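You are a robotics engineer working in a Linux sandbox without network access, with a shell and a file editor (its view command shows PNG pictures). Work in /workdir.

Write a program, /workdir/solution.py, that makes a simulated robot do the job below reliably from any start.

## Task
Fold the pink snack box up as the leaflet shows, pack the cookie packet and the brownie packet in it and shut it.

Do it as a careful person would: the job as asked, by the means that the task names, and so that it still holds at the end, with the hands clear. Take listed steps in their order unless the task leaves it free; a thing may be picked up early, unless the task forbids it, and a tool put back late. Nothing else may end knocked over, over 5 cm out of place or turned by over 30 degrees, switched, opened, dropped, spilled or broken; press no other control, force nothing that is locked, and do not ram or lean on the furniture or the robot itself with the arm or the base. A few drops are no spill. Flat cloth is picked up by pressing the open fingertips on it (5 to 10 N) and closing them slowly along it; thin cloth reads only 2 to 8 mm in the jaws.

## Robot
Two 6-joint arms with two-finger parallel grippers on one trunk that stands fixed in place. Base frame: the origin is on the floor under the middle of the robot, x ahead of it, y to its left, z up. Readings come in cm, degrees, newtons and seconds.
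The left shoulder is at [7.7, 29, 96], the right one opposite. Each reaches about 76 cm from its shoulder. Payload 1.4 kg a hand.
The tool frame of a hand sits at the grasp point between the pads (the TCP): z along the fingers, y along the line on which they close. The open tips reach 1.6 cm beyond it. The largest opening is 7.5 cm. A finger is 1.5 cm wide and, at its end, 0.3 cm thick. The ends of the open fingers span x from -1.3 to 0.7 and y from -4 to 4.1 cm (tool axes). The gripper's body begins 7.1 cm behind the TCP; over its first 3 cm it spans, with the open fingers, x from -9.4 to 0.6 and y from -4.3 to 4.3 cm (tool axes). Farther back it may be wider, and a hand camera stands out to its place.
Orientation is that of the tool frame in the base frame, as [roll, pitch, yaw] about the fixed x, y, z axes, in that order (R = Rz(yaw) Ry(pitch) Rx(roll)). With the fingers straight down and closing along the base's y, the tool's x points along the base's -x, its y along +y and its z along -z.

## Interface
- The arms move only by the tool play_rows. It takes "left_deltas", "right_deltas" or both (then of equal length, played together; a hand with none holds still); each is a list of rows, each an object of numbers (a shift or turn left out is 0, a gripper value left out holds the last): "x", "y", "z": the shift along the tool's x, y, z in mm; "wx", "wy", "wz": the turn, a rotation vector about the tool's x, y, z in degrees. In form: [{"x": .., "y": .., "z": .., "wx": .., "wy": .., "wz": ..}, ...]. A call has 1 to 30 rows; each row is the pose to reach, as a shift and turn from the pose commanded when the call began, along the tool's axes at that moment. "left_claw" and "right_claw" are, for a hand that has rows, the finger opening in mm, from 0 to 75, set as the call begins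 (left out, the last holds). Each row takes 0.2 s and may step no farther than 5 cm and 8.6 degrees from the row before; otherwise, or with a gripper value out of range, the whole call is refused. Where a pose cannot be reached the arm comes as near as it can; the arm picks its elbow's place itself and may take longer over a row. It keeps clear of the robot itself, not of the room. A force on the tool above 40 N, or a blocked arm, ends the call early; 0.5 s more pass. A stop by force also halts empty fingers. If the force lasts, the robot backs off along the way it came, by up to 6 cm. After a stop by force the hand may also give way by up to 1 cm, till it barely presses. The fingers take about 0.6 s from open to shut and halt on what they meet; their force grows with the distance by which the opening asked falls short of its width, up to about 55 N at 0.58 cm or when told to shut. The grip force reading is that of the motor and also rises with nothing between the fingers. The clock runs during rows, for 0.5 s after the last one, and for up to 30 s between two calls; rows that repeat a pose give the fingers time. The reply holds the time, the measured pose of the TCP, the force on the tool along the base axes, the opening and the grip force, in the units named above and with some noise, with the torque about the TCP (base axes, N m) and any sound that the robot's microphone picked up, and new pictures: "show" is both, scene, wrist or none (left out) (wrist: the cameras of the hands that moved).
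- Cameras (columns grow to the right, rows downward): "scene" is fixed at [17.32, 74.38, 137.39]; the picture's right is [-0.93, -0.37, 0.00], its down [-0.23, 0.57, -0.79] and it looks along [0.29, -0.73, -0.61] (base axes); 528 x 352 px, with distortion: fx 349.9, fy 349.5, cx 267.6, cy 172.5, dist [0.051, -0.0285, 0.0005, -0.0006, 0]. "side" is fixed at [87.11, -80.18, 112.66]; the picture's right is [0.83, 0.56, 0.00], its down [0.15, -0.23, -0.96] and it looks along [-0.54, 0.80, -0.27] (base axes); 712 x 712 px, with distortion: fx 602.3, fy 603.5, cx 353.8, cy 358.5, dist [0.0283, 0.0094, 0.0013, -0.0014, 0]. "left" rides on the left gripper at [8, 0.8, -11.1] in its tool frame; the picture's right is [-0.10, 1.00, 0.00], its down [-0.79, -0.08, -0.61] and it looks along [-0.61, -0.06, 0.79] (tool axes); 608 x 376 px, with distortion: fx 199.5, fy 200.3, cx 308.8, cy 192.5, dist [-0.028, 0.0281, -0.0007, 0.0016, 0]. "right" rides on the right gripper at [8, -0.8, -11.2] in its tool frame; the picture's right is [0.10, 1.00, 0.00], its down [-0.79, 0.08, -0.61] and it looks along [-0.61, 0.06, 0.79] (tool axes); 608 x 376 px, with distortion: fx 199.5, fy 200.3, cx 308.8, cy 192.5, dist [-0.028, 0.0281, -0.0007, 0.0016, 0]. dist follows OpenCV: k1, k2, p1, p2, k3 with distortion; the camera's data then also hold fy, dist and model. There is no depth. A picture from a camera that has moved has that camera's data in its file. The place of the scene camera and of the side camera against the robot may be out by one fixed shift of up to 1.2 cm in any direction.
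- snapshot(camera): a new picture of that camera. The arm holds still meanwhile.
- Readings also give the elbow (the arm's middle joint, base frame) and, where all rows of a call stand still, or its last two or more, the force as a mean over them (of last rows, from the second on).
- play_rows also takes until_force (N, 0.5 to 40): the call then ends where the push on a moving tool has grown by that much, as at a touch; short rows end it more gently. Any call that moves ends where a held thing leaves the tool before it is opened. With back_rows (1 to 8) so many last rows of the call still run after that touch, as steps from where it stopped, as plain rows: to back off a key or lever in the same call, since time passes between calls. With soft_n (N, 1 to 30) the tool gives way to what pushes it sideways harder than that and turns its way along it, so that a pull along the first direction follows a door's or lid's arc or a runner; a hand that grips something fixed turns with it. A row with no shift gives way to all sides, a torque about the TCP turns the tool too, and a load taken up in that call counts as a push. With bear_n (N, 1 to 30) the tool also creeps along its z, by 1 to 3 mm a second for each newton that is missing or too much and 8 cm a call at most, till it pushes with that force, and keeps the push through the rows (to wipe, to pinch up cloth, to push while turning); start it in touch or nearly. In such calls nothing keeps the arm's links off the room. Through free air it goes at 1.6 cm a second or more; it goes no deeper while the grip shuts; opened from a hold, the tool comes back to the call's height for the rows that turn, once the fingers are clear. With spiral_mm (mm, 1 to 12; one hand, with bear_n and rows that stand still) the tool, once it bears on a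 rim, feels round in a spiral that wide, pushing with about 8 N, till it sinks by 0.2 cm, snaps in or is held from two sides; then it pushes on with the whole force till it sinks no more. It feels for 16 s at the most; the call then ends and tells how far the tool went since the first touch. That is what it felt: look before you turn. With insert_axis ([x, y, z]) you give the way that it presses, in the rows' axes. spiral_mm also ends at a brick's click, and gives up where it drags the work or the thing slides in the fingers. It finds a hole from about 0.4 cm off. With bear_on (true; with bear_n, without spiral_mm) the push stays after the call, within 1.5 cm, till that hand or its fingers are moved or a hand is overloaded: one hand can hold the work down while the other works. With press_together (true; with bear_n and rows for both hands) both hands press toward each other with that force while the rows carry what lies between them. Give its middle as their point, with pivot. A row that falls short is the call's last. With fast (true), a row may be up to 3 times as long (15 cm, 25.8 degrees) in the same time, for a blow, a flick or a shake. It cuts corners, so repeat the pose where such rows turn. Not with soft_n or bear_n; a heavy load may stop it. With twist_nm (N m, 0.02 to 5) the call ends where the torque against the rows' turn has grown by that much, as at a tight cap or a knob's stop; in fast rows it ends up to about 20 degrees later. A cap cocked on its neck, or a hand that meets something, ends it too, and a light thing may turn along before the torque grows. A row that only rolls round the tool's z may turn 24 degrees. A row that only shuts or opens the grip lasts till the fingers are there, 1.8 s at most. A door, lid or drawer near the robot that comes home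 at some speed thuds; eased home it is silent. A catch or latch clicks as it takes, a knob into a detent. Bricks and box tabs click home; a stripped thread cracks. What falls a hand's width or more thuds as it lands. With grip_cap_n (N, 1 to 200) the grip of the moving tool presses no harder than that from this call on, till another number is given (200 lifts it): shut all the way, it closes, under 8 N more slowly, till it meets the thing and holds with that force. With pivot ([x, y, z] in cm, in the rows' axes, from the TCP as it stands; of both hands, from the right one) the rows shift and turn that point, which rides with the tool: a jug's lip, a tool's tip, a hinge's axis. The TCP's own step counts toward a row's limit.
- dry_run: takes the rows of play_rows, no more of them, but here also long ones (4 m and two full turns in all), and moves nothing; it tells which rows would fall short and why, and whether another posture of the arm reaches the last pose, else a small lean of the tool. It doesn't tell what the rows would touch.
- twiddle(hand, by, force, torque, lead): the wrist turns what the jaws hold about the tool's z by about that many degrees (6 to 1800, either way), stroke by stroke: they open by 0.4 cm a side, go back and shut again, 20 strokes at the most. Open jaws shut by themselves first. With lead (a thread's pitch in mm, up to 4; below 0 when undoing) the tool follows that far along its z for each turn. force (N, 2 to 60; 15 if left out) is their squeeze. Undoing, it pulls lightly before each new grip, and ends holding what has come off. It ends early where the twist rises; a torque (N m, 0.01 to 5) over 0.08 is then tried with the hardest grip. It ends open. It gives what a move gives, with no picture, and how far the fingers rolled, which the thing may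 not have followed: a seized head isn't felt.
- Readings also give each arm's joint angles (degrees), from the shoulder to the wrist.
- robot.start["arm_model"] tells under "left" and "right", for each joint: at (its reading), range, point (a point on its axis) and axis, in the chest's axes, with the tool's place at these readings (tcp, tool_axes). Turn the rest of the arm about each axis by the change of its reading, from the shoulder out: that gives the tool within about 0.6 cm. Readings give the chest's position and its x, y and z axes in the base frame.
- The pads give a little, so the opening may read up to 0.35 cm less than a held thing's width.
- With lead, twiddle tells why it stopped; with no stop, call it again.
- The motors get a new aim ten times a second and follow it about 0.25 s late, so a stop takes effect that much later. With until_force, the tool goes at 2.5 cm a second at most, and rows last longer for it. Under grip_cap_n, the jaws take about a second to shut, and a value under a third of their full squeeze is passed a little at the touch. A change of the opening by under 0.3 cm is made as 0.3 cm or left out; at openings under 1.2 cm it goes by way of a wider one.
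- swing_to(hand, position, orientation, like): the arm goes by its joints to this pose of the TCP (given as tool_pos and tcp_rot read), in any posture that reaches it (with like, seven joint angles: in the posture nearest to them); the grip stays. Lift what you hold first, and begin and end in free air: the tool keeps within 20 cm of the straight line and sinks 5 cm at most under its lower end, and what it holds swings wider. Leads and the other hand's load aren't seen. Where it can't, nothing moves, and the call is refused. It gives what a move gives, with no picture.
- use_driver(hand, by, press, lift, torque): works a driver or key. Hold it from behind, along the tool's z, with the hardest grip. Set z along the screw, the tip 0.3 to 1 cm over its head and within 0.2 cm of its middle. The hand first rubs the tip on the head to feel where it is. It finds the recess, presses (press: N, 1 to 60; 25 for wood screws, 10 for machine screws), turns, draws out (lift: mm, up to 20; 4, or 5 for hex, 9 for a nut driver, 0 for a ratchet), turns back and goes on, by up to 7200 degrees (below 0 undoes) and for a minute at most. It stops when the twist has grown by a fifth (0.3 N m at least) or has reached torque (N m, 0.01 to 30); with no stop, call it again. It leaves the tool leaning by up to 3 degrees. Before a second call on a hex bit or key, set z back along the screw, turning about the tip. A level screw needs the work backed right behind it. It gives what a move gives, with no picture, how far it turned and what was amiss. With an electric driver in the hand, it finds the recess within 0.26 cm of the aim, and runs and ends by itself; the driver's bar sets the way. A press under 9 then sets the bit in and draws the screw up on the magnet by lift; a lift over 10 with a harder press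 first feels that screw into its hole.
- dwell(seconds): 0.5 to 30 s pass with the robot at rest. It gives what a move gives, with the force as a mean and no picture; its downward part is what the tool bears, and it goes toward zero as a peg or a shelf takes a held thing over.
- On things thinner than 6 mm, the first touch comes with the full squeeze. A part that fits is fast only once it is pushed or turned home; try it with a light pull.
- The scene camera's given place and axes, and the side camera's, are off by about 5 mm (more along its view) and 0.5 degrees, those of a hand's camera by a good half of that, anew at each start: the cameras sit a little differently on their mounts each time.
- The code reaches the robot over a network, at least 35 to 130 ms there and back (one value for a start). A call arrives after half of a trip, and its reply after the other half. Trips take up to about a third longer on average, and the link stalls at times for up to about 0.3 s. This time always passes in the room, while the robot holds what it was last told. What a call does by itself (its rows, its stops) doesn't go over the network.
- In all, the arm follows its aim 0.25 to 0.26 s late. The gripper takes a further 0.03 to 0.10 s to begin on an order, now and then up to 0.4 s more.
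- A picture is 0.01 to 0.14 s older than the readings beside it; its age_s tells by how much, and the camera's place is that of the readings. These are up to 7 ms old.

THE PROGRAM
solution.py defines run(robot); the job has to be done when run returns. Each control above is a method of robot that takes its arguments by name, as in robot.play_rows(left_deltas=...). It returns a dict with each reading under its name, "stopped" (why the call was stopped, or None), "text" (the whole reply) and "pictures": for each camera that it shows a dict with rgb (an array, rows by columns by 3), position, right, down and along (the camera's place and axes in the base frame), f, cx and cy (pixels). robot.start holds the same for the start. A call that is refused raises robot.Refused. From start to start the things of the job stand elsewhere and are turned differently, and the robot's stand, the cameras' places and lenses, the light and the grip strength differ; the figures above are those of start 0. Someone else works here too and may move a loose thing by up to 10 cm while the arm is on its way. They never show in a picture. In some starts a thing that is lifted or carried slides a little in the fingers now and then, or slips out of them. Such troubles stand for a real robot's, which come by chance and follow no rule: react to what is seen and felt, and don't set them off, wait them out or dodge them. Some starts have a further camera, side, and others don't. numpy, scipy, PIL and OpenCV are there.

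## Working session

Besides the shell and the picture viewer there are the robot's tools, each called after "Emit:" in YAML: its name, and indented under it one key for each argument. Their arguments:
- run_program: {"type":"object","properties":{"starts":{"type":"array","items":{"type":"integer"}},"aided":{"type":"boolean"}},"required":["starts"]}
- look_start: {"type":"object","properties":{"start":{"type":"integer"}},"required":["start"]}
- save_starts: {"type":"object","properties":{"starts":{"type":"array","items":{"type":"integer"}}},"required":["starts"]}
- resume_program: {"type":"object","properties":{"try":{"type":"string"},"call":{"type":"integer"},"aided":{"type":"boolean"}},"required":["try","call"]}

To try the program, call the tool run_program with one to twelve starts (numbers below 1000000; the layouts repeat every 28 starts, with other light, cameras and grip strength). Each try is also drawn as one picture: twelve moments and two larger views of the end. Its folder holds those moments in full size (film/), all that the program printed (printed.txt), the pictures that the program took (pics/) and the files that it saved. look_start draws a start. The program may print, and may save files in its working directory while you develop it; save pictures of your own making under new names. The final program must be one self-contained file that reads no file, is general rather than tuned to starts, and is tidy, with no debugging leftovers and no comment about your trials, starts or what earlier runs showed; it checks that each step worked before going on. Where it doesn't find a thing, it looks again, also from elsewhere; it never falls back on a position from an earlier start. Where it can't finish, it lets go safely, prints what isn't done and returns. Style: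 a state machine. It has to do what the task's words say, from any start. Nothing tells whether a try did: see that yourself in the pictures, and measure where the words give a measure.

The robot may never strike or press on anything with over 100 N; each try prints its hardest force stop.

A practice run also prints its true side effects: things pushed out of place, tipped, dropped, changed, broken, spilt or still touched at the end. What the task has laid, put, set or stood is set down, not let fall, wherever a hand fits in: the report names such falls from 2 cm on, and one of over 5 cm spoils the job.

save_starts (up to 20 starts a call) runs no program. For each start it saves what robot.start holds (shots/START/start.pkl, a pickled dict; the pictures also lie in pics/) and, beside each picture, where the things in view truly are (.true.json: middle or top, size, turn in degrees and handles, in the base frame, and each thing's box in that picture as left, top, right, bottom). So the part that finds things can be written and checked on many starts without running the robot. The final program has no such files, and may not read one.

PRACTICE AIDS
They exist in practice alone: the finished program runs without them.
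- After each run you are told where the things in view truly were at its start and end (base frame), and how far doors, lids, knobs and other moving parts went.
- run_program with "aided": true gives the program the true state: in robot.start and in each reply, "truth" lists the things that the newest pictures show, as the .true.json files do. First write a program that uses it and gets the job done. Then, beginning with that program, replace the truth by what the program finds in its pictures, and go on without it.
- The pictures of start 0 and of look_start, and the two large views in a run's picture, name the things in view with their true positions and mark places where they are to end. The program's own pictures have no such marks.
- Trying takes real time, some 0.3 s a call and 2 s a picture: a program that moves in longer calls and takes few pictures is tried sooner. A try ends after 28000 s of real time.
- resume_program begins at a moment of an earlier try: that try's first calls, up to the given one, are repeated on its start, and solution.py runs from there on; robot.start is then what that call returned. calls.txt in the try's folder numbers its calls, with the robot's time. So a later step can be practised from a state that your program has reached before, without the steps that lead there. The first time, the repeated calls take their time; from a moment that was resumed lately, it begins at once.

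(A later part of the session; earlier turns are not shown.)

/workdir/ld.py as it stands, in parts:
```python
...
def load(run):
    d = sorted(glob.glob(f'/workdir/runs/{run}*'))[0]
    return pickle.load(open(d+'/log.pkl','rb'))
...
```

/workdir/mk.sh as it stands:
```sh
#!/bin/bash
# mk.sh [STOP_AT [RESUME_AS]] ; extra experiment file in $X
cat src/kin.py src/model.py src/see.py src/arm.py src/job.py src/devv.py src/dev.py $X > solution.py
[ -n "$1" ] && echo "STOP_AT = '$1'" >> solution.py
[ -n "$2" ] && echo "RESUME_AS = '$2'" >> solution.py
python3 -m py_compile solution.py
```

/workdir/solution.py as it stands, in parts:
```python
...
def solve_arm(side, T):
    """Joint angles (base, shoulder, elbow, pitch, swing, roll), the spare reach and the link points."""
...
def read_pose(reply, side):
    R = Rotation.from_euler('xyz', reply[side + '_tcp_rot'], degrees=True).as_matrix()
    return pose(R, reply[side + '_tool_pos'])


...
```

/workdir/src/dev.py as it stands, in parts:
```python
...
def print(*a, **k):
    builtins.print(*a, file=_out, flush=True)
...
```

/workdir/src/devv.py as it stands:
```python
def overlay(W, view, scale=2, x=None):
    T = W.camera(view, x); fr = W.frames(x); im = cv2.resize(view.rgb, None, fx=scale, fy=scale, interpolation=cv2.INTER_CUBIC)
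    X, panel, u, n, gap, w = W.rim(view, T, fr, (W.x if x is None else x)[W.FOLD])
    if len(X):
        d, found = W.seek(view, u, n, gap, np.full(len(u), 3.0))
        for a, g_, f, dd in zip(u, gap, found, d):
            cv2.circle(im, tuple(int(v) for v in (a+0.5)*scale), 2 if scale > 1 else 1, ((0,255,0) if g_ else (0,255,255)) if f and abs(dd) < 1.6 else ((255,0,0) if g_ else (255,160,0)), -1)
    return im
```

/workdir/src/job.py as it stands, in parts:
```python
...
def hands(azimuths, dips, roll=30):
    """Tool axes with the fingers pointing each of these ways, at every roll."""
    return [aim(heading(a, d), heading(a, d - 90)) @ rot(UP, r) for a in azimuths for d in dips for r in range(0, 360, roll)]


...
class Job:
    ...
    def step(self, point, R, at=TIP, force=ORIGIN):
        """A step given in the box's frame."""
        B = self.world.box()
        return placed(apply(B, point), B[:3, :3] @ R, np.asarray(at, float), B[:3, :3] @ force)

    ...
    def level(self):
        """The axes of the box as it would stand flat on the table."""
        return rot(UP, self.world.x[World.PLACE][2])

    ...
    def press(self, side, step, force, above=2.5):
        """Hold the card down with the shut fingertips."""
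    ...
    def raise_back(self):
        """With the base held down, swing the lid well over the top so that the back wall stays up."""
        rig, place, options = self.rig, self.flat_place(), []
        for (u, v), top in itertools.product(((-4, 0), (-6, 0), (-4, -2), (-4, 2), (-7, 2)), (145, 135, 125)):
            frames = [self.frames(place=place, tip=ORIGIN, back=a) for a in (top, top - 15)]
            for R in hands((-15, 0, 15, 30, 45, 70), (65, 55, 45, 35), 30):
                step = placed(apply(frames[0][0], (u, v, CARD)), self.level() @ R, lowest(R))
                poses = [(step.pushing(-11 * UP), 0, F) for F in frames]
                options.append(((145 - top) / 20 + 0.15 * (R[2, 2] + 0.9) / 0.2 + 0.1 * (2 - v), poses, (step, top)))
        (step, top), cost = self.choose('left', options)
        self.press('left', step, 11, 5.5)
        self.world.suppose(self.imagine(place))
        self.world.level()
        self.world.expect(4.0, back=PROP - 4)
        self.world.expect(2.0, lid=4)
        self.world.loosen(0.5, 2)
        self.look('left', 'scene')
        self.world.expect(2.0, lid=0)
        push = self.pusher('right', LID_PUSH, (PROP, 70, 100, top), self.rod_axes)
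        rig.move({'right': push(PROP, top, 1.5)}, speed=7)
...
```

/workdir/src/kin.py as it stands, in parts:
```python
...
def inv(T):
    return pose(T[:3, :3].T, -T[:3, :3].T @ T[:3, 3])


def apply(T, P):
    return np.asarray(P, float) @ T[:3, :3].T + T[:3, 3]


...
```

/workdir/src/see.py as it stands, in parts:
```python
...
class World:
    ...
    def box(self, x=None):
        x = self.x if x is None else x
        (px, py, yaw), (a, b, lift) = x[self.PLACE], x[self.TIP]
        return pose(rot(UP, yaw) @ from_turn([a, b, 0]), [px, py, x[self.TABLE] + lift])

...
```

```bash
cd /workdir && cat bench.py; cat fake.py | head -60; python3 - <<'E'
s=open('src/job.py').read()
s=s.replace("itertools.product(((-4, 0), (-6, 0), (-4, -2), (-4, 2), (-7, 2)), (145, 135, 125))","itertools.product(((-4, 0), (-4, -2), (-1, -1), (-1, -3), (2, -2)), (145, 135, 125))")
s=s.replace("hands((-15, 0, 15, 30, 45, 70), (65, 55, 45, 35), 30)","hands((0, 20, 40, 55, 70, 90), (65, 55, 45, 35), 30)")
s=s.replace("+ 0.1 * (2 - v), poses, (step, top)))","- 0.1 * v, poses, (step, top)))")
s=s.replace("        self.press('left', step, 11, 5.5)\n","        print('back holder', apply(inv(self.world.box()), apply(step.T, step.at)), self.level().T @ step.T[:3, 2], top, cost)  #D\n        self.press('left', step, 11, 5.5)\n")
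open('src/job.py','w').write(s)
E
./mk.sh take_front && (python3 fake.py 25 2>&1 | tail -5 & python3 fake.py 21 2>&1 | tail -5; wait)
```

```text
import sys, os
if len(sys.argv)<2: sys.argv.append('25')
from fake import *
from solution import *
def job_at(place, st=25, **ang):
    f=Fake(st); j=S.Job(S.Spy(f)); j.world.x[World.PLACE]=place
    for k,v in ang.items(): j.world.x[j.world.index(k)]=v
    for h in BASE: j.rig.swing(h, PARK[h])
    return j
def why(j, side, T, w, frames, other=FAR_AWAY):
    g=j.rig.gaps(side,T,w,frames,other); lack=np.maximum(ROOM-g,0); i=lack.argmax()
    b=arm_balls(side,T,w); pg=panel_gaps(frames,b)[:,i]
    return f"tr {j.rig.trouble(side,T,w,frames,other):.2f} slack {slack(side,T):.0f} ball {i} gap {g[i]:.1f} ({NAMES[pg.argmin()]} {pg.min():.1f}, z {b[i,2]-b[i,3]-76:.1f}) q {solve_arm(side,T)[0].round()}"
# kinematic stand-in: checks that a program runs and that its poses are reachable
import pickle, sys, json, numpy as np, os
os.environ.setdefault('ST', sys.argv[1])
import solution as S
from scipy.spatial.transform import Rotation
class Fake:
    def __init__(s,st):
        s.start=pickle.load(open(f'shots/{st}/start.pkl','rb'))
        s.start['truth']=json.load(open(f'shots/{st}/pics/000_scene.true.json'))['things']
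        s.r=dict(s.start); s.T={h:S.read_pose(s.r,h) for h in S.BASE}; s.t=0; s.n=0
        s.lens={h:S.inv(s.T[h])@S.View(h,s.r['pictures'][h]).given for h in S.BASE}
    def rep(s):
        for h,T in s.T.items(): s.r[h+'_tool_pos']=T[:3,3].tolist(); s.r[h+'_tcp_rot']=Rotation.from_matrix(T[:3,:3]).as_euler('xyz',degrees=True).tolist()
        s.r['time']=s.t; s.n+=1; return dict(s.r)
    def play_rows(s,**k):
        P={}
        for h in S.BASE:
            if h+'_deltas' in k:
                P[h]=[s.T[h]@S.pose(S.from_turn([r['wx'],r['wy'],r['wz']]),np.array([r['x'],r['y'],r['z']])/10) for r in k[h+'_deltas']]
                w=min(P[h],key=lambda T:S.slack(h,T))
                if S.slack(h,w)<2: print('call',s.n+1,h,'slack',round(S.slack(h,w),1),S.solve_arm(h,w)[0].round())
                s.T[h]=P[h][-1]; n=len(P[h])
            if h+'_claw' in k: s.r[h+'_gripper_width']=max(k[h+'_claw']/10, 0.2)
        g=99;lo=99;sh=99
        for i in range(n):
            a,b=(S.arm_balls(h,P[h][i] if h in P else s.T[h],s.r[h+'_gripper_width']) for h in S.BASE)
            g=min(g,(np.linalg.norm(a[:,None,:3]-b[None,:,:3],axis=-1)-a[:,3:]-b[:,3]).min())
            c=np.vstack([a[48:-8],b[48:-8]]); lo=min(lo,(c[:,2]-c[:,3]-76).min())
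            sh=min(sh,(np.hypot(np.maximum(c[:,0]-14,0),np.maximum(c[:,2]-89.5,0))-c[:,3]).min())
        if g<1 or lo<0.5 or sh<1.5: print('call',s.n+1,'arms gap %.1f table %.1f shelf %.1f'%(g,lo,sh))
        s.t+=0.2*n+0.6; return s.rep()
    def swing_to(s,hand,position,orientation):
        s.T[hand]=S.pose(Rotation.from_euler('xyz',orientation,degrees=True).as_matrix(),position); return s.rep()
    def snapshot(s,camera):
        p=dict(s.start['pictures'][camera]); p['rgb']=p['rgb']*0; s.t+=0.2
        if camera in S.BASE:
            C=s.T[camera]@s.lens[camera]; p.update(position=C[:3,3],right=C[:3,0],down=C[:3,1],along=C[:3,2])
        s.n+=1; return dict(pictures={camera:p},text='',stopped=None,truth=s.start['truth'])
    def dwell(s,seconds): s.t+=seconds; return s.rep()
S.Arm.give=lambda *a:0
S.Arm.lag=lambda *a:np.zeros(6)
def touch(self,side,step,way=None): self.move({side:step}); return 0.0
S.Rig.touch=touch
S.Rig.look=lambda g,*c,**k:({'share':1.0,'seen':np.full(17,30.),'agreed':np.full(17,30.)},[g.view(x) for x in c])
if __name__=="__main__":
    f=Fake(int(sys.argv[1])%28); S.run(f); print("time",round(f.t),"calls",f.n)
== 69 t129 -> raise_back 
back holder [-1.   -3.06 -0.67] [ 0.33  0.47 -0.82] 125 1.67557654868493
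 plan raise_back r cost 1.8 worst 0/4 0.9 strain 0.0 ball 48 gap 0.6 other [  9  66  75 -16 159  27]
== 83 t208 -> take_front 
time 208 calls 83
== 57 t90 -> raise_front 
== 69 t129 -> raise_back 
back holder [-1.   -3.06 -0.67] [ 0.33  0.47 -0.82] 125 1.6755765486849306
== 83 t207 -> take_front 
time 207 calls 83
```

```bash
cd /workdir && ./mk.sh
```

```text
(no output)
```

Emit:
run_program:
  starts: [53,21]
  aided: true

```text
start 53: the program ran to its end; ended at 665 s after 193 calls; force stops 1, the hardest at 43 N; side effects: snack box front is still touched; snack box right side is still touched; picture: runs/016_start53/film.png
truly, at the start (base frame, cm): pink snack box middle [45.2, 7.1, 76.1], turned -106.0 degrees; cookie packet middle [60.1, -20.4, 77.6], turned -130.0 degrees; pink snack box inside top [45.6, 7.0, 76.3], turned -106.0 degrees; brownie packet middle [54.5, -27.2, 77.6], turned -130.0 degrees; pink snack box left front ear middle [39.9, 20.3, 76.1], turned to -0.0 degrees (shut 90.0, open 0.0); pink snack box left inner wall middle [50.0, 23.9, 76.1], turned to 0.0 degrees (shut 90.0, open 0.0); pink snack box left wall top middle [49.2, 21.1, 76.1], turned to 0.0 degrees (shut 90.0, open 0.0); pink snack box left outer wall middle [48.3, 18.2, 76.1], turned to 0.0 degrees (shut 90.0, open 0.0); pink snack box front wall middle [36.8, 9.5, 76.1], turned to 0.0 degrees (shut 90.0, open 0.0)
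truly, at the end (base frame, cm): pink snack box middle [44.8, 0.8, 78.5], turned -88.0 degrees; cookie packet middle [60.1, -20.4, 77.6], turned -130.0 degrees; pink snack box inside top [45.3, 0.8, 78.5], turned -88.0 degrees; brownie packet middle [54.5, -27.2, 77.6], turned -130.0 degrees; pink snack box right outer wall middle [45.8, -7.3, 81.1], turned to 104.3 degrees (shut 90.0, open 0.0); pink snack box left front ear middle [41.0, 9.1, 82.7], turned to 92.2 degrees (shut 90.0, open 0.0); pink snack box front wall middle [38.6, 0.6, 82.6], turned to 69.9 degrees (shut 90.0, open 0.0); pink snack box right wall top middle [46.4, -6.5, 83.9], turned to 1.3 degrees (shut 90.0, open 0.0); pink snack box right front ear middle [40.2, -5.5, 82.7], turned to 150.2 degrees (shut 90.0, open 0.0); pink snack box right inner wall middle [47.1, -5.6, 86.6], turned to 1.1 degrees (shut 90.0, open 0.0); pink snack box right back ear middle [53.8, -10.1, 76.9], turned to 0.9 degrees (shut 90.0, open 0.0); pink snack box left outer wall middle [44.4, 12.3, 78.4], turned to 0.8 degrees (shut 90.0, open 0.0); pink snack box left wall top middle [44.3, 15.3, 78.5], turned to 1.3 degrees (shut 90.0, open 0.0); pink snack box left inner wall middle [44.2, 18.2, 78.6], turned to 1.2 degrees (shut 90.0, open 0.0); pink snack box back wall middle [53.5, 1.1, 76.8], turned to 7.7 degrees (shut 90.0, open 0.0); pink snack box left back ear middle [52.9, 12.3, 76.7], turned to 0.6 degrees (shut 90.0, open 0.0)
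truly, parts that move: pink snack box left front ear turns from 90 (shut) to 0 (open) degrees: -0 at the start, -0 to 155.9 on the way, 92.2 at the end; pink snack box left inner wall turns from 90 (shut) to 0 (open) degrees: 0 at the start, 0 to 1.2 on the way, 1.2 at the end; pink snack box left wall top turns from 90 (shut) to 0 (open) degrees: 0 at the start, 0 to 1.6 on the way, 1.3 at the end; pink snack box left outer wall turns from 90 (shut) to 0 (open) degrees: 0 at the start, 0 to 3.8 on the way, 0.8 at the end; pink snack box front wall turns from 90 (shut) to 0 (open) degrees: 0 at the start, -3.4 to 88.4 on the way, 69.9 at the end; pink snack box back wall turns from 90 (shut) to 0 (open) degrees: -0 at the start, -0.2 to 12.1 on the way, 7.7 at the end; pink snack box left back ear turns from 90 (shut) to 0 (open) degrees: 0 at the start, 0 to 0.6 on the way, 0.6 at the end; pink snack box right outer wall turns from 90 (shut) to 0 (open) degrees: 0 at the start, 0 to 105.8 on the way, 104.3 at the end

start 21: the program ran to its end; ended at 278 s after 99 calls; force stops 0; side effects: snack box is still touched; picture: runs/016_start21/film.png
truly, at the start (base frame, cm): pink snack box middle [37.5, 7.9, 76.1], turned -97.0 degrees; cookie packet middle [48.5, -13.7, 77.6], turned -103.0 degrees; pink snack box inside top [37.9, 7.9, 76.3], turned -97.0 degrees; brownie packet middle [46.4, -22.2, 77.6], turned -103.0 degrees; pink snack box front wall middle [28.8, 9.0, 76.1], turned to 0.0 degrees (shut 90.0, open 0.0); pink snack box right front ear middle [27.6, -2.2, 76.1], turned to -0.0 degrees (shut 90.0, open 0.0); pink snack box left front ear middle [30.2, 20.1, 76.1], turned to -0.0 degrees (shut 90.0, open 0.0); pink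 snack box right outer wall middle [36.1, -3.5, 76.1], turned to 0.0 degrees (shut 90.0, open 0.0); pink snack box right wall top middle [35.8, -6.4, 76.1], turned to 0.0 degrees (shut 90.0, open 0.0); pink snack box left outer wall middle [38.8, 19.4, 76.1], turned to 0.0 degrees (shut 90.0, open 0.0); pink snack box right inner wall middle [35.4, -9.4, 76.1], turned to 0.0 degrees (shut 90.0, open 0.0); pink snack box back wall middle [46.2, 6.9, 76.1], turned to -0.0 degrees (shut 90.0, open 0.0); pink snack box left wall top middle [39.2, 22.3, 76.1], turned to 0.0 degrees (shut 90.0, open 0.0); pink snack box right back ear middle [44.8, -4.2, 76.1], turned to 0.0 degrees (shut 90.0, open 0.0); pink snack box left inner wall middle [39.5, 25.2, 76.1], turned to 0.0 degrees (shut 90.0, open 0.0); pink snack box left back ear middle [47.4, 18.0, 76.1], turned to 0.0 degrees (shut 90.0, open 0.0)
truly, at the end (base frame, cm): pink snack box middle [37.4, 8.6, 76.1], turned -103.0 degrees; cookie packet middle [48.5, -13.7, 77.6], turned -103.0 degrees; pink snack box inside top [37.8, 8.5, 76.3], turned -103.0 degrees; brownie packet middle [46.4, -22.2, 77.6], turned -103.0 degrees; pink snack box front wall middle [29.4, 10.4, 77.8], turned to 39.2 degrees (shut 90.0, open 0.0); pink snack box left front ear middle [33.1, 19.8, 79.5], turned to 56.6 degrees (shut 90.0, open 0.0); pink snack box back wall middle [44.5, 7.0, 78.6], turned to 64.7 degrees (shut 90.0, open 0.0); pink snack box left outer wall middle [39.9, 19.8, 76.2], turned to 0.5 degrees (shut 90.0, open 0.0); pink snack box lid middle [48.0, 6.2, 86.4], turned to 1.1 degrees (shut 90.0, open 0.0); pink snack box right front ear middle [27.0, -0.5, 77.8], turned to 0.9 degrees (shut 90.0, open 0.0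); pink snack box right outer wall middle [34.8, -2.6, 76.2], turned to 0.4 degrees (shut 90.0, open 0.0); pink snack box right lid wing middle [45.9, -3.2, 86.6], turned to 1.3 degrees (shut 90.0, open 0.0); pink snack box left wall top middle [40.6, 22.7, 76.2], turned to 0.1 degrees (shut 90.0, open 0.0); pink snack box tuck flap middle [51.3, 5.4, 94.0], turned to 0.5 degrees (shut 90.0, open 0.0); pink snack box left back ear middle [46.9, 17.9, 78.4], turned to 0.0 degrees (shut 90.0, open 0.0); pink snack box left lid wing middle [50.2, 15.5, 86.6], turned to 0.0 degrees (shut 90.0, open 0.0)
truly, parts that move: pink snack box front wall turns from 90 (shut) to 0 (open) degrees: 0 at the start, -3.4 to 85.2 on the way, 39.2 at the end; pink snack box right front ear turns from 90 (shut) to 0 (open) degrees: -0 at the start, -0 to 1 on the way, 0.9 at the end; pink snack box left front ear turns from 90 (shut) to 0 (open) degrees: -0 at the start, -0 to 106.4 on the way, 56.6 at the end; pink snack box right outer wall turns from 90 (shut) to 0 (open) degrees: 0 at the start, 0 to 1 on the way, 0.4 at the end; pink snack box right wall top turns from 90 (shut) to 0 (open) degrees: 0 at the start, 0 to 0 on the way, -0 at the end; pink snack box left outer wall turns from 90 (shut) to 0 (open) degrees: 0 at the start, 0 to 2 on the way, 0.5 at the end; pink snack box right inner wall turns from 90 (shut) to 0 (open) degrees: 0 at the start, 0 to 0 on the way, -0 at the end; pink snack box back wall turns from 90 (shut) to 0 (open) degrees: -0 at the start, -0.2 to 116.7 on the way, 64.7 at the end
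```

```bash
cd /workdir; for d in $(ls -d runs/* | tail -2); do echo "# $d"; cat $d/out.txt; done
```

```text
# runs/016_start21
== 18 t32 -> lift_ear box=37.5,7.9,-97
plan_ear ('ear_fL', 'left') 0.12 [ 0.12  0.   -0.99] holder [ 4.85 -8.8   0.42] [-0.02  0.21 -0.98]
28 press r 5.6,-8.3,-0.1 F -0,0,-10 w 0.0 
30 look  l 0.85 n105 d 0.5,-0.0,-0.3  
35 touch -0.12 l -14.7,-8.4,0.1 F 0,-0,-8 w 5.05 
36 push l -13.9,-8.4,0.1 F 3,0,-0 w 5.09 
37 lift l -11.8,-8.4,4.6 F 1,0,-2 w 5.05 efL=51
38 off l -14.5,-8.3,0.9 F -0,-0,-0 w 5.05 efL=22
40 stand l -7.2,-8.4,4.3 F 1,0,0 w 5.05 efL=106
43 look  l 0.85 n116 d 0.4,0.0,-0.2 efL=60/57 
== 44 t81 -> place_blank efL=57 box=37.5,7.9,-97
place ear_fL left [ 0.92 -0.39  0.  ] 85 True 1 1 0.31 [  38.    9. -100.] 0.0
46 look  l 0.84 n93 d 0.3,0.1,-0.5 efL=60/57 
48 round l -10.7,-8.9,3.9 F -0,0,-0 w 2.66 
49 shut l -10.4,-9.0,4.0 F -1,0,-0 w 0.23 efL=58 box=37.5,7.9,-96
50 look  l 0.84 n85 d 0.2,-0.1,-1.7 efL=61/58 
51 carried l -8.9,-9.0,4.6 F -0,0,-0 w 0.23 efL=82 box=37.4,7.7,-96
52 carried l -8.7,-9.0,4.6 F -1,0,1 w 0.23 efL=81 box=37.5,8.6,-99
53 look  l 0.91 n120 d 0.5,0.1,-0.7 efL=85/81 
== 54 t94 -> prop_lid efL=81 box=37.5,8.6,-99
 plan prop_lid r cost 1.7 worst 0/2 1.1 strain 0.1 ball 42 gap -0.1 wingR [ 13  75  40  55 155 -18]
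56 carried l -9.2,-9.5,4.4 F 0,0,-1 w 0.23 F=-3 box=36.4,9.1,-98,t19,z80.2
57 under r 9.2,16.1,-4.6 F -1,0,-0 w 0.0 box=36.5,9.1,-99,t19,z80.3
58 carried l -9.2,-9.2,4.5 F -0,0,1 w 0.23 F=1 B=1 lid=1 efL=86 box=36.6,8.9,-100,t16,z79.7
59 carried l -11.2,-9.3,3.8 F 0,0,-0 w 0.23 wR=1 efL=61 box=36.6,9.2,-100,t15,z79.6
63 look  l 0.46 n151 d 1.0,-0.2,0.0 B=20/1 efL=53/57 tip 9/15
== 64 t116 -> raise_front F=1 B=1 lid=1 wR=1 efL=57 oL=1 box=36.5,9.2,-101,t15,z79.7
72 press l -3.2,-8.4,-0.5 F -2,-5,-3 w 0.0 F=14 B=8 lid=6 efR=1 wR=4 box=37.0,9.1,-99,t14,z77.6
 plan raise_front r cost 2.9 worst 0/4 1.1 strain 0.0 ball 43 gap -0.1 wingR [ 13  72  46  50 154 -16]
73 tipped 85 r 9.1,17.1,0.3 F -2,-1,1 w 0.0 F=84 B=7 lid=5 oR=1 wR=3 box=31.7,10.0,-99,t84,z82.3
79 look  l 0.85 n113 d 0.6,-0.3,-1.3 F=45/39 efL=53/57 tip 20/20
== 80 t166 -> raise_back F=39 lid=1 wR=2 efL=57 oL=1 box=36.7,9.2,-99,t20,z78.3
back holder [-1.   -3.11 -0.84] [ 0.33  0.47 -0.82] 125 1.5835519628304333
87 press l -1.0,-2.1,-1.3 F -1,-9,4 w 0.0 B=24 lid=8 wR=6 box=38.2,8.7,-99,t4,z76.6
89 look  l+s 0.72 n182 d 0.8,0.0,-0.7 F=42/39 B=32/24 lid=2/8 efL=53/57 
 plan raise_back r cost 6.3 worst 0/4 5.2 strain 4.2 ball 42 gap -0.1 wingR [ 13  81  27  62 155 -19]
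90 rod 125 r 8.9,0.5,9.2 F 0,-1,-1 w 0.0 B=116 lid=7 oR=0 wR=3 box=37.4,8.6,-103
92 held 60 r 9.1,0.2,9.4 F -1,-1,-1 w 0.0 B=117 lid=6
93 back r 9.1,13.4,7.6 F 0,0,1 w 0.0 B=65 lid=1 wR=2 oL=0
96 look  r 0.85 n101 d 0.8,-0.2,0.3 F=42/39 efL=53/57 
== 97 t277 -> take_front F=39 B=65 lid=1 efR=1 wR=1 efL=57 box=37.4,8.6,-103
98   >> left hand out of reach, approached as far as the arm can: row 1 (row 1: the arm would meet the other arm; short by 1.0 cm and 2.0 degrees)
Traceback (most recent call last):
  File "solution.py", line 1700, in run
    state = getattr(job, state)(); count += 1
  File "solution.py", line 1458, in take_front
    self.press('left', step, 10)
    ~~~~~~~~~~^^^^^^^^^^^^^^^^^^
  File "solution.py", line 1125, in press
    self.rig.travel(side, step.moved(above * UP), 0)
    ~~~~~~~~~~~~~~~^^^^^^^^^^^^^^^^^^^^^^^^^^^^^^^^^
  File "solution.py", line 912, in travel
    self.swing(side, arm.goal.T)
    ~~~~~~~~~~^^^^^^^^^^^^^^^^^^
  File "solution.py", line 777, in swing
    self.take(self.robot.swing_to(hand=side, position=C[:3, 3].tolist(), orientation=angles.tolist()))
              ~~~~~~~~~~~~~~~~~~~^^^^^^^^^^^^^^^^^^^^^^^^^^^^^^^^^^^^^^^^^^^^^^^^^^^^^^^^^^^^^^^^^^^^
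  File "solution.py", line 1630, in f
    r = getattr(s.robot, name)(**k); s.n += 1
Refused: it found no way there; nothing moved

# runs/016_start53
== 18 t30 -> lift_ear box=45.2,7.1,-106
plan_ear ('ear_fL', 'left') 0.12 [ 0.12  0.   -0.99] holder [ 5.47 -7.57  0.4 ] [ 0.21  0.03 -0.98]
27 press r 5.4,-8.3,-0.1 F 0,0,-9 w 0.0 
29 look  l 0.88 n111 d 0.3,-0.0,-0.3  
34 touch -0.07 l -14.7,-8.2,0.1 F 0,-0,-5 w 4.99 
35 push l -14.1,-8.2,0.1 F 3,-0,-1 w 5.02 
36 lift l -11.9,-8.3,4.5 F 1,0,-1 w 5.02 efL=50
37 off l -14.4,-8.1,0.9 F -0,-0,-0 w 4.99 efL=22
39 stand l -7.1,-8.3,4.3 F 0,0,-1 w 4.99 efL=107
42 look  l 0.93 n114 d 0.3,0.1,-0.4 efL=61/58 
== 43 t78 -> place_blank efL=58 box=45.2,7.1,-106
place ear_fL left [ 1.   -0.03  0.  ] 85 True 2 2 0.23 [ 42.   6. -95.] 0.0
45 look  l 0.87 n100 d 0.3,0.0,-0.6 efL=60/58 
47 round l -10.6,-9.0,3.9 F -0,-0,0 w 2.59 
48 shut l -10.5,-9.1,3.8 F -1,-0,1 w 0.22 efL=60
49 look  l 0.91 n99 d 0.2,-0.1,-0.9  
50 carried l -8.8,-9.1,4.3 F -0,-0,-0 w 0.19 efL=83 box=45.0,6.9,-106
51 carried l -8.6,-9.3,4.3 F -0,0,1 w 0.19 box=41.4,5.6,-95
52 look  l 0.87 n136 d 0.3,0.0,-0.8 efL=89/83 
== 53 t92 -> prop_lid efL=83 box=41.4,5.6,-95
 plan prop_lid r cost 1.4 worst 0/2 1.0 strain 0.0 ball 48 gap 0.5 other [  8  64  78 -17 159  27]
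55 carried l -9.0,-10.1,4.1 F -0,1,-0 w 0.19 F=-3 efL=80 box=40.1,5.6,-94,t18,z79.6
56 under r 9.3,15.7,-4.2 F -1,0,-0 w 0.0 box=40.3,5.7,-94,t18,z79.7
57 carried l -9.0,-9.7,4.3 F -0,0,0 w 0.19 F=0 wR=1 efL=89 box=40.3,5.6,-96,t13,z79.5
58 carried l -11.2,-9.9,3.4 F 1,0,0 w 0.19 wR=2 efL=62 oL=1 box=40.2,6.2,-96,t12,z79.1
62 look  l 0.67 n148 d 0.6,-0.0,0.9  tip 14/13
== 63 t114 -> raise_front wR=2 efL=58 oL=1 box=40.2,6.2,-96,t13,z79.0
69 press l -3.1,-8.7,-0.8 F 1,-4,-8 w 0.0 F=9 B=4 lid=2 efR=1 wR=4 box=40.5,6.3,-94,t14,z78.0
70 tipped 85 r 9.2,17.0,-0.7 F -1,-1,1 w 0.0 F=77 B=7 lid=3 oL=0 box=35.2,6.8,-92,t86,z82.8
76 look  l 0.96 n126 d 0.7,0.4,-0.4 F=42/36 tip 15/16
== 77 t163 -> raise_back F=36 lid=1 efR=1 wR=2 efL=58 box=40.6,6.7,-92,t16,z77.9
back holder [-4.   -2.08 -0.85] [ 0.2   0.54 -0.82] 125 1.564096935178147
82 press l -4.0,-1.5,-1.0 F -0,-8,-1 w 0.0 F=37 B=12 lid=5 wR=12 oL=3 box=41.7,6.4,-91,t6,z77.0
84 look  l+s 0.38 n210 d 0.3,0.5,-2.3 B=19/12 lid=2/5 
85 rod 125 r 9.1,-0.2,8.9 F -0,0,-1 w 0.0 B=1 efL=57 oL=1 box=41.9,6.7,-89
86 held 5 r 9.2,-0.2,8.9 F -1,0,-1 w 0.0 box=41.8,6.7,-89
87 back r 9.1,13.8,7.3 F -0,-0,0 w 0.0 lid=-1 wR=11
89 held 10 r 9.2,-0.3,8.9 F -1,0,-1 w 0.0 
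90 back r 9.1,13.8,7.4 F -0,0,1 w 0.0 
92 held 15 r 9.1,-0.3,8.9 F -0,-0,-0 w 0.0 
93 back r 9.0,13.8,7.3 F 1,-1,-0 w 0.0 
95 held 30 r 9.4,-0.4,9.0 F -2,0,-1 w 0.0 
96 back r 9.1,13.8,7.4 F -0,-0,0 w 0.0 
99 held 60 r 9.2,-0.3,9.0 F -1,0,-0 w 0.0 
100 back r 9.0,13.8,7.4 F 0,-0,0 w 0.0 
103 look  r 0.95 n97 d 1.0,-0.1,-0.4 F=42/37 B=112/1 lid=5 efL=61/57 
== 104 t359 -> take_front F=37 B=1 efR=1 efL=57 oL=1 box=41.7,6.7,-89
 plan plan_grip r cost 4.2 worst 1/2 4.0 strain 0.0 ball 60 gap -0.4 tuck [ 32  23 116  13 127 -49]
 plan take_front l cost 3.3 worst 1/2 3.1 strain 0.0 ball 48 gap -0.1 front [-32  26 136 -22  85  66]
111 press l -4.1,0.1,-0.5 F -1,-3,-7 w 0.0 box=41.6,6.8,-89
route right lack 0.06
113 look  r 0.56 n63 d 1.0,-0.1,-0.6 F=41/37 B=142/1 lid=5 efL=61/57 
115 scooped r 4.5,-6.0,5.1 F -0,3,-2 w 4.46 F=65
116 shut r 4.5,-6.2,5.1 F -1,4,-2 w 0.24 F=87 oL=0 box=41.3,7.0,-86
120 look  l+r 0.52 n142 d 0.6,-0.1,-1.1 F=91/88 B=118/1 lid=11 efL=61/57 
== 121 t401 -> fold_ears F=88 B=1 efR=1 efL=57 box=41.3,7.1,-86
route left lack 2.01
shift to [ 44.   0. -90.]
124 carried r 4.1,-5.4,5.7 F 0,-1,-0 w 0.24 F=84 B=2 box=44.0,0.7,-89,t2,z76.4
126 look  r 0.50 n53 d 0.9,-0.4,1.0 F=90/87 B=119/1 lid=47 efL=61/57 
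 plan fold_ear l cost 6.1 worst 4/5 4.2 strain 0.0 ball 49 gap -0.1 wingL [-14  57  87  27  41 -12]
128 look  l 0.61 n101 d 0.4,-0.2,-0.9 F=92/87 B=103/1 lid=23 
130 swept l -5.8,0.7,1.3 F -0,-0,0 w 0.0 F=87 B=1 box=43.4,0.1,-89
134 look  l 0.60 n91 d 0.3,-0.0,-1.2 F=91/87 B=82/1 lid=23 ebL=137/0 
134 rest l -10.9,2.0,12.2 F 0,-0,-1 w 0.0 box=43.3,0.1,-89
136 look  l 0.72 n65 d 0.4,0.0,-1.0 F=91/87 B=100/1 lid=23 ebL=137/0 
138 swept l -4.7,-4.2,2.4 F 1,-1,-1 w 0.0 efL=155
142 look  l 0.84 n72 d 0.6,0.2,-0.4 B=96/1 lid=20 ebL=137/0 
142 rest l -14.7,-2.1,10.6 F 1,1,-2 w 0.0 efL=93 box=43.3,0.0,-89
== 143 t484 -> hand_over F=87 B=1 efR=1 efL=93 box=43.3,0.0,-89
 plan plan_grip l cost 2.5 worst 2/3 2.4 strain 0.0 ball 63 gap -0.1 tuck [-22  22 119  20  49  60]
145 look  l 0.57 n87 d 0.3,-0.4,-1.3 B=123/1 lid=19 efL=88/93 ebL=174/0 
148 round l -4.8,-6.2,4.3 F -0,-0,-0 w 2.59 
149 shut l -4.8,-6.2,4.3 F -0,-0,-0 w 0.24 
150 look  l 0.52 n68 d 0.4,-0.6,-1.3 B=121/1 lid=47 efL=87/93 ebL=174/0 
== 154 t513 -> fold_ears F=87 B=1 efR=1 efL=93 box=43.4,-0.1,-89
 plan fold_ear r cost 7.1 worst 4/5 5.1 strain 0.0 ball 41 gap -1.1 wingR [ 29  47  87  36 107 -59]
156 look  r 0.64 n109 d 0.6,-0.6,-1.4 B=149 lid=68 efL=107/93 ebL=174 
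158 swept r 9.2,3.5,0.1 F -11,7,-33 w 0.0 tR=1 wR=12 box=43.5,-0.1,-89
160 STOP stopped in row 4 (right hand): the force on the tool passed its limit at 43 N (the readings are from after the stop); the commanded pose is now the measured one
163 look  r 0.68 n132 d 0.5,-0.3,0.2 F=90/87 B=149/1 lid=68 ebR=113/0 efL=105/93 ebL=174/0 
163 rest r 9.5,-0.2,8.0 F -0,0,-0 w 0.0 
165 look  r 0.64 n143 d 0.7,-0.6,-0.2 B=194/1 lid=141 ebR=131/0 efL=96/93 ebL=201/0 
167 swept r 4.8,-4.6,2.4 F -1,-1,-0 w 0.0 F=86 efR=164 efL=92 box=43.8,-0.1,-88
171 look  r 0.63 n109 d 0.9,-0.5,-0.6 B=195/1 lid=142 ebR=131/0 ebL=201/0 
171 rest r 15.0,-2.7,10.6 F 0,-0,-0 w 0.0 efR=99 box=43.8,-0.1,-89
== 172 t602 -> fold_side F=86 B=1 efR=99 tR=1 efL=92 box=43.9,-0.1,-89
side [ 0.    0.26 -0.97] 0 50
174 look  r 0.64 n116 d 0.5,-0.7,0.7 B=239/1 lid=145 ebR=131 efL=99/92 ebL=209/0 
176 carried l -3.5,-4.8,8.9 F 3,1,-9 w 0.24 F=69 B=4 oL=4 tL=2 iL=1 box=45.4,-2.0,-91,t20,z82.0
177 under r 18.1,0.2,-2.8 F -1,0,-1 w 0.0 
178 carried l -2.7,-4.0,12.1 F 5,2,-10 w 0.24 F=61 oR=2 oL=1 tL=1 box=46.2,-4.1,-93,t20,z83.2
180 outer r 10.7,0.4,9.5 F -2,-1,-0 w 0.0 F=69 B=5 oR=74 iR=1 ebL=1 box=44.9,-1.1,-90,t14,z80.4
181 roll 0 r 9.0,0.1,9.5 F -3,-0,-1 w 1.49 F=70 B=4 efR=102 oR=94 box=44.8,-1.0,-90,t13,z80.3
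182 roll 25 r 8.0,0.3,8.9 F -3,-1,-1 w 2.95 B=6 efR=132 oR=100 box=44.8,-0.4,-89,t13,z79.8
183 roll 50 r 6.8,0.2,7.7 F -3,-1,-1 w 4.44 F=69 B=8 efR=148 oR=104 box=44.5,0.6,-88,t15,z78.8
184 roll 75 r 6.5,0.2,6.6 F -3,-0,-4 w 5.59 B=11 efR=150 oR=105 tR=3 iR=2 box=44.5,1.1,-88,t16,z78.2
185 roll 110 r 7.1,0.3,4.4 F -2,-0,-5 w 5.16 F=70 B=12 ebR=1 oR=106 tR=10 iR=5 box=44.6,1.2,-88,t15,z78.1
186 roll 128 r 7.8,0.3,3.4 F -2,1,-7 w 4.13 F=69 efR=151 tR=11 box=44.6,1.2,-88,t14,z78.0
187 roll 145 r 8.6,0.4,2.2 F -2,0,-5 w 3.48 F=70 B=11 efR=150 oR=105 tR=7 iR=2
188 roll 158 r 9.3,0.0,1.4 F -1,-0,-2 w 2.66 B=9 efR=147 oR=103 tR=1 iR=1 box=44.6,1.1,-88,t14,z78.1
189 roll 169 r 9.8,-0.0,1.4 F -1,-0,-1 w 1.87 B=8 efR=133 oR=100 box=44.7,0.9,-88,t13,z78.3
190 squeezed r 9.7,0.1,1.5 F -2,-1,0 w 0.0 efR=148 oR=104 tR=3 box=44.7,0.7,-88,t13,z78.5
192 look  r+l 0.22 n229 d -0.1,-1.6,-4.8 F=91/70 B=225/8 lid=153 efR=93/148 ebR=131/1 oR=82/104 tR=84/3 iR=78/1 efL=47/92 ebL=241/1 
193 opened r 10.0,1.0,1.6 F -2,-1,-1 w 2.95 efR=150 tR=1 box=44.8,0.8,-88,t14,z78.5
== 193 t665 -> None F=70 B=8 efR=150 ebR=1 oR=104 tR=1 iR=1 efL=92 ebL=1 oL=1 tL=1 iL=1 box=44.8,0.8,-88,t14,z78.5
```

```bash
cd /workdir && ls runs/016_start53/film runs/016_start53/*.jpg | head -70 | tr '\n' ' '; sed -n 170,182p runs/016_start53/calls.txt | cut -c1-200; python3 - <<'E'
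import pickle, sys
sys.argv=['x','25']
import numpy as np
from solution import *
L=pickle.load(open('runs/016_start53/log.pkl','rb'))
import builtins
for e in L[172:181]:
    if 'left_tool_pos' in e:
        builtins.print(e['n'], e['call'], 'read', solve_arm('left',read_pose(e,'left'))[0].round(1), 'cmd', solve_arm('left',e['cmd']['left'])[0].round(1), e['left_contact_force'], e['left_joint angles'] if 'left_joint angles' in e else '')
E
```

```text
runs/016_start53/o029_left.jpg runs/016_start53/o042_left.jpg runs/016_start53/o045_left.jpg runs/016_start53/o049_left.jpg runs/016_start53/o052_left.jpg runs/016_start53/o062_left.jpg runs/016_start53/o076_left.jpg runs/016_start53/o084_left.jpg runs/016_start53/o084_scene.jpg runs/016_start53/o103_right.jpg runs/016_start53/o113_right.jpg runs/016_start53/o120_left.jpg runs/016_start53/o120_right.jpg runs/016_start53/o126_right.jpg runs/016_start53/o128_left.jpg runs/016_start53/o134_left.jpg runs/016_start53/o136_left.jpg runs/016_start53/o142_left.jpg runs/016_start53/o145_left.jpg runs/016_start53/o150_left.jpg runs/016_start53/o156_right.jpg runs/016_start53/o163_right.jpg runs/016_start53/o165_right.jpg runs/016_start53/o171_right.jpg runs/016_start53/o174_right.jpg runs/016_start53/o192_left.jpg runs/016_start53/o192_right.jpg  runs/016_start53/film: 00_0s.png 01_21s.png 02_46s.png 03_69s.png 04_96s.png 05_129s.png 06_182s.png 07_238s.png 08_362s.png 09_431s.png 10_546s.png 11_665s.png 170 590.7 s play_rows
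171 590.8 s snapshot
172 601.8 s dwell
173 605.7 s play_rows
174 605.8 s snapshot
175 617.7 s play_rows
176 619.3 s play_rows
177 621.8 s play_rows
178 623.4 s play_rows
179 624.9 s play_rows
180 627.9 s play_rows
181 628.9 s play_rows
182 630.2 s play_rows
172 dwell read [-26.9  28.4 120.5   6.5  49.4  51.7] cmd [-27.3  31.  121.7   7.6  52.9  51.4] [-1.1, 0.0, 0.2] [26.9, 28.5, 0.0, 120.5, 6.4, 49.5, -51.7]
173 play_rows read [-26.9  28.4 120.5   6.4  49.5  51.6] cmd [-27.3  31.  121.7   7.6  52.9  51.4] [0.0, -0.1, 1.6] [26.9, 28.4, 0.0, 120.5, 6.4, 49.5, -51.7]
175 play_rows read [-26.7  25.4 121.5   4.9  47.8  52.4] cmd [-27.   26.6 122.8   5.   49.5  52.7] [2.4, -0.9, -1.8] [26.7, 25.4, 0.0, 121.5, 4.9, 47.9, -52.4]
176 play_rows read [-21.2  22.4 127.3  -8.7  35.2  49.8] cmd [-21.5  23.1 129.   -7.5  36.9  50.5] [2.6, -1.6, -1.2] [21.2, 22.5, 0.0, 127.3, -8.7, 35.2, -49.8]
177 play_rows read [-21.1  22.5 127.3  -8.8  35.   49.8] cmd [-21.5  23.1 129.   -7.5  36.9  50.5] [2.4, -1.6, -1.2] [21.1, 22.5, 0.0, 127.3, -8.9, 35.0, -49.7]
178 play_rows read [-25.7  20.7 119.9   1.3  41.5  51.7] cmd [-26.9  22.1 119.2   4.2  46.1  52.7] [-0.5, -0.4, -3.3] [25.7, 20.7, 0.0, 120.0, 1.2, 41.5, -51.6]
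179 play_rows read [-25.9  20.9 119.6   6.7  45.4  53. ] cmd [-26.9  24.4 120.8   8.6  49.7  52.6] [-1.6, 1.7, 0.6] [25.9, 20.9, 0.0, 119.7, 6.6, 45.4, -52.9]
180 play_rows read [-25.9  21.2 119.7   9.4  46.7  53. ] cmd [-26.9  24.4 120.8   8.6  49.7  52.6] [-1.3, 0.8, 2.0] [25.9, 21.3, 0.0, 119.7, 9.4, 46.7, -53.0]
```

View /workdir/runs/016_start53/film.png

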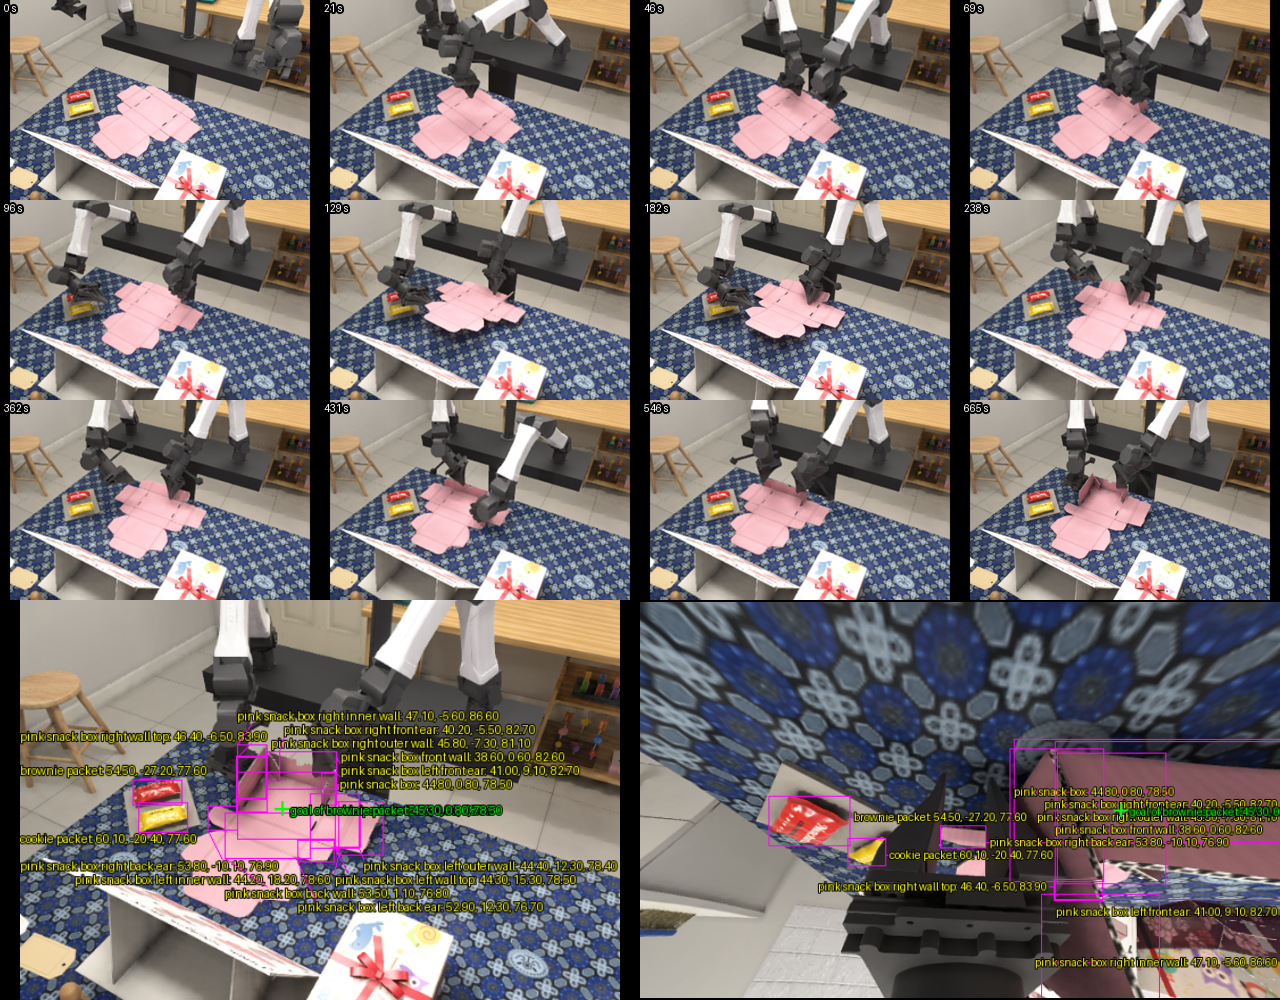

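```bash
cd /workdir && python3 - <<'E'
import pickle, sys, builtins
sys.argv=['x','25']
import numpy as np
from solution import *
L=pickle.load(open('runs/016_start53/log.pkl','rb'))
for e in L[149:156]+L[172:181]:
    if 'left_tool_pos' in e:
        builtins.print(e['n'], e['call'], e['left_tool_pos'], e['cmd']['left'][:3,3].round(1), e['x'][36:43].round(1), e['x'][0:6].round(1))
E
```

```text
149 play_rows [36.74, 5.05, 79.87] [37.3  4.7 79.6] [ 75.8  43.6  -0.4 -90.3   0.   -0.   -0. ] [-1.6 -0.5  0.5 -2.6  3.2  1.3]
151 play_rows [36.75, 5.02, 79.88] [37.3  4.7 79.6] [ 75.8  43.7  -0.6 -90.3   0.   -0.   -0. ] [-1.6 -0.6  0.6 -2.8  3.2  1.3]
152 play_rows [36.76, 5.0, 79.86] [37.3  4.7 79.6] [ 75.8  43.7  -0.6 -90.3   0.   -0.   -0. ] [-1.6 -0.6  0.6 -2.8  3.2  1.3]
153 play_rows [36.8, 4.98, 79.87] [37.3  4.7 79.6] [ 75.8  43.7  -0.6 -90.3   0.   -0.   -0. ] [-1.6 -0.6  0.6 -2.8  3.2  1.3]
154 play_rows [36.9, 5.12, 79.72] [35.7  6.4 77.2] [ 75.8  43.7  -0.6 -90.3   0.   -0.   -0. ] [-1.6 -0.6  0.6 -2.8  3.2  1.3]
155 play_rows [36.91, 5.11, 79.73] [35.7  6.4 77.2] [ 75.8  43.7  -0.6 -90.3   0.   -0.   -0. ] [-1.6 -0.6  0.6 -2.8  3.2  1.3]
172 dwell [37.22, 4.98, 79.93] [35.7  6.4 77.2] [ 75.8  44.7  -0.6 -89.6   0.   -0.   -0. ] [-1.6 -0.4  0.4 -2.7  3.2  1.3]
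173 play_rows [37.23, 4.97, 79.93] [35.7  6.4 77.2] [ 75.8  44.7  -0.6 -89.6   0.   -0.   -0. ] [-1.6 -0.4  0.4 -2.7  3.2  1.3]
175 play_rows [37.72, 4.46, 81.87] [36.8  5.1 80.3] [ 75.7  44.4  -0.8 -88.3   0.   -0.   -0. ] [-1.7 -0.3  0.3 -2.7  3.2  1.2]
176 play_rows [38.9, 4.75, 85.12] [37.7  5.4 83.5] [ 75.7  44.4  -0.8 -88.3   0.   -0.   -0. ] [-1.7 -0.3  0.3 -2.7  3.2  1.2]
177 play_rows [38.91, 4.74, 85.16] [37.7  5.4 83.5] [ 75.7  44.4  -0.8 -88.3   0.  -10.    1.5] [-1.7 -0.3  0.3 -2.7  3.2  1.2]
178 play_rows [39.75, 2.48, 87.36] [39.5  2.9 85.6] [ 75.7  44.4  -0.8 -88.3   0.  -10.    1.5] [-1.7 -0.3  0.3 -2.7  3.2  1.2]
179 play_rows [38.99, 3.75, 85.85] [37.4  5.  82.1] [ 75.7  44.4  -0.8 -88.3   0.   -0.   -0. ] [-1.7 -0.3  0.3 -2.7  3.2  1.2]
180 play_rows [38.28, 4.45, 85.02] [37.4  5.  82.1] [ 75.7  44.4  -0.8 -88.3   0.   -0.   -0. ] [-1.7 -0.3  0.3 -2.7  3.2  1.2]
```

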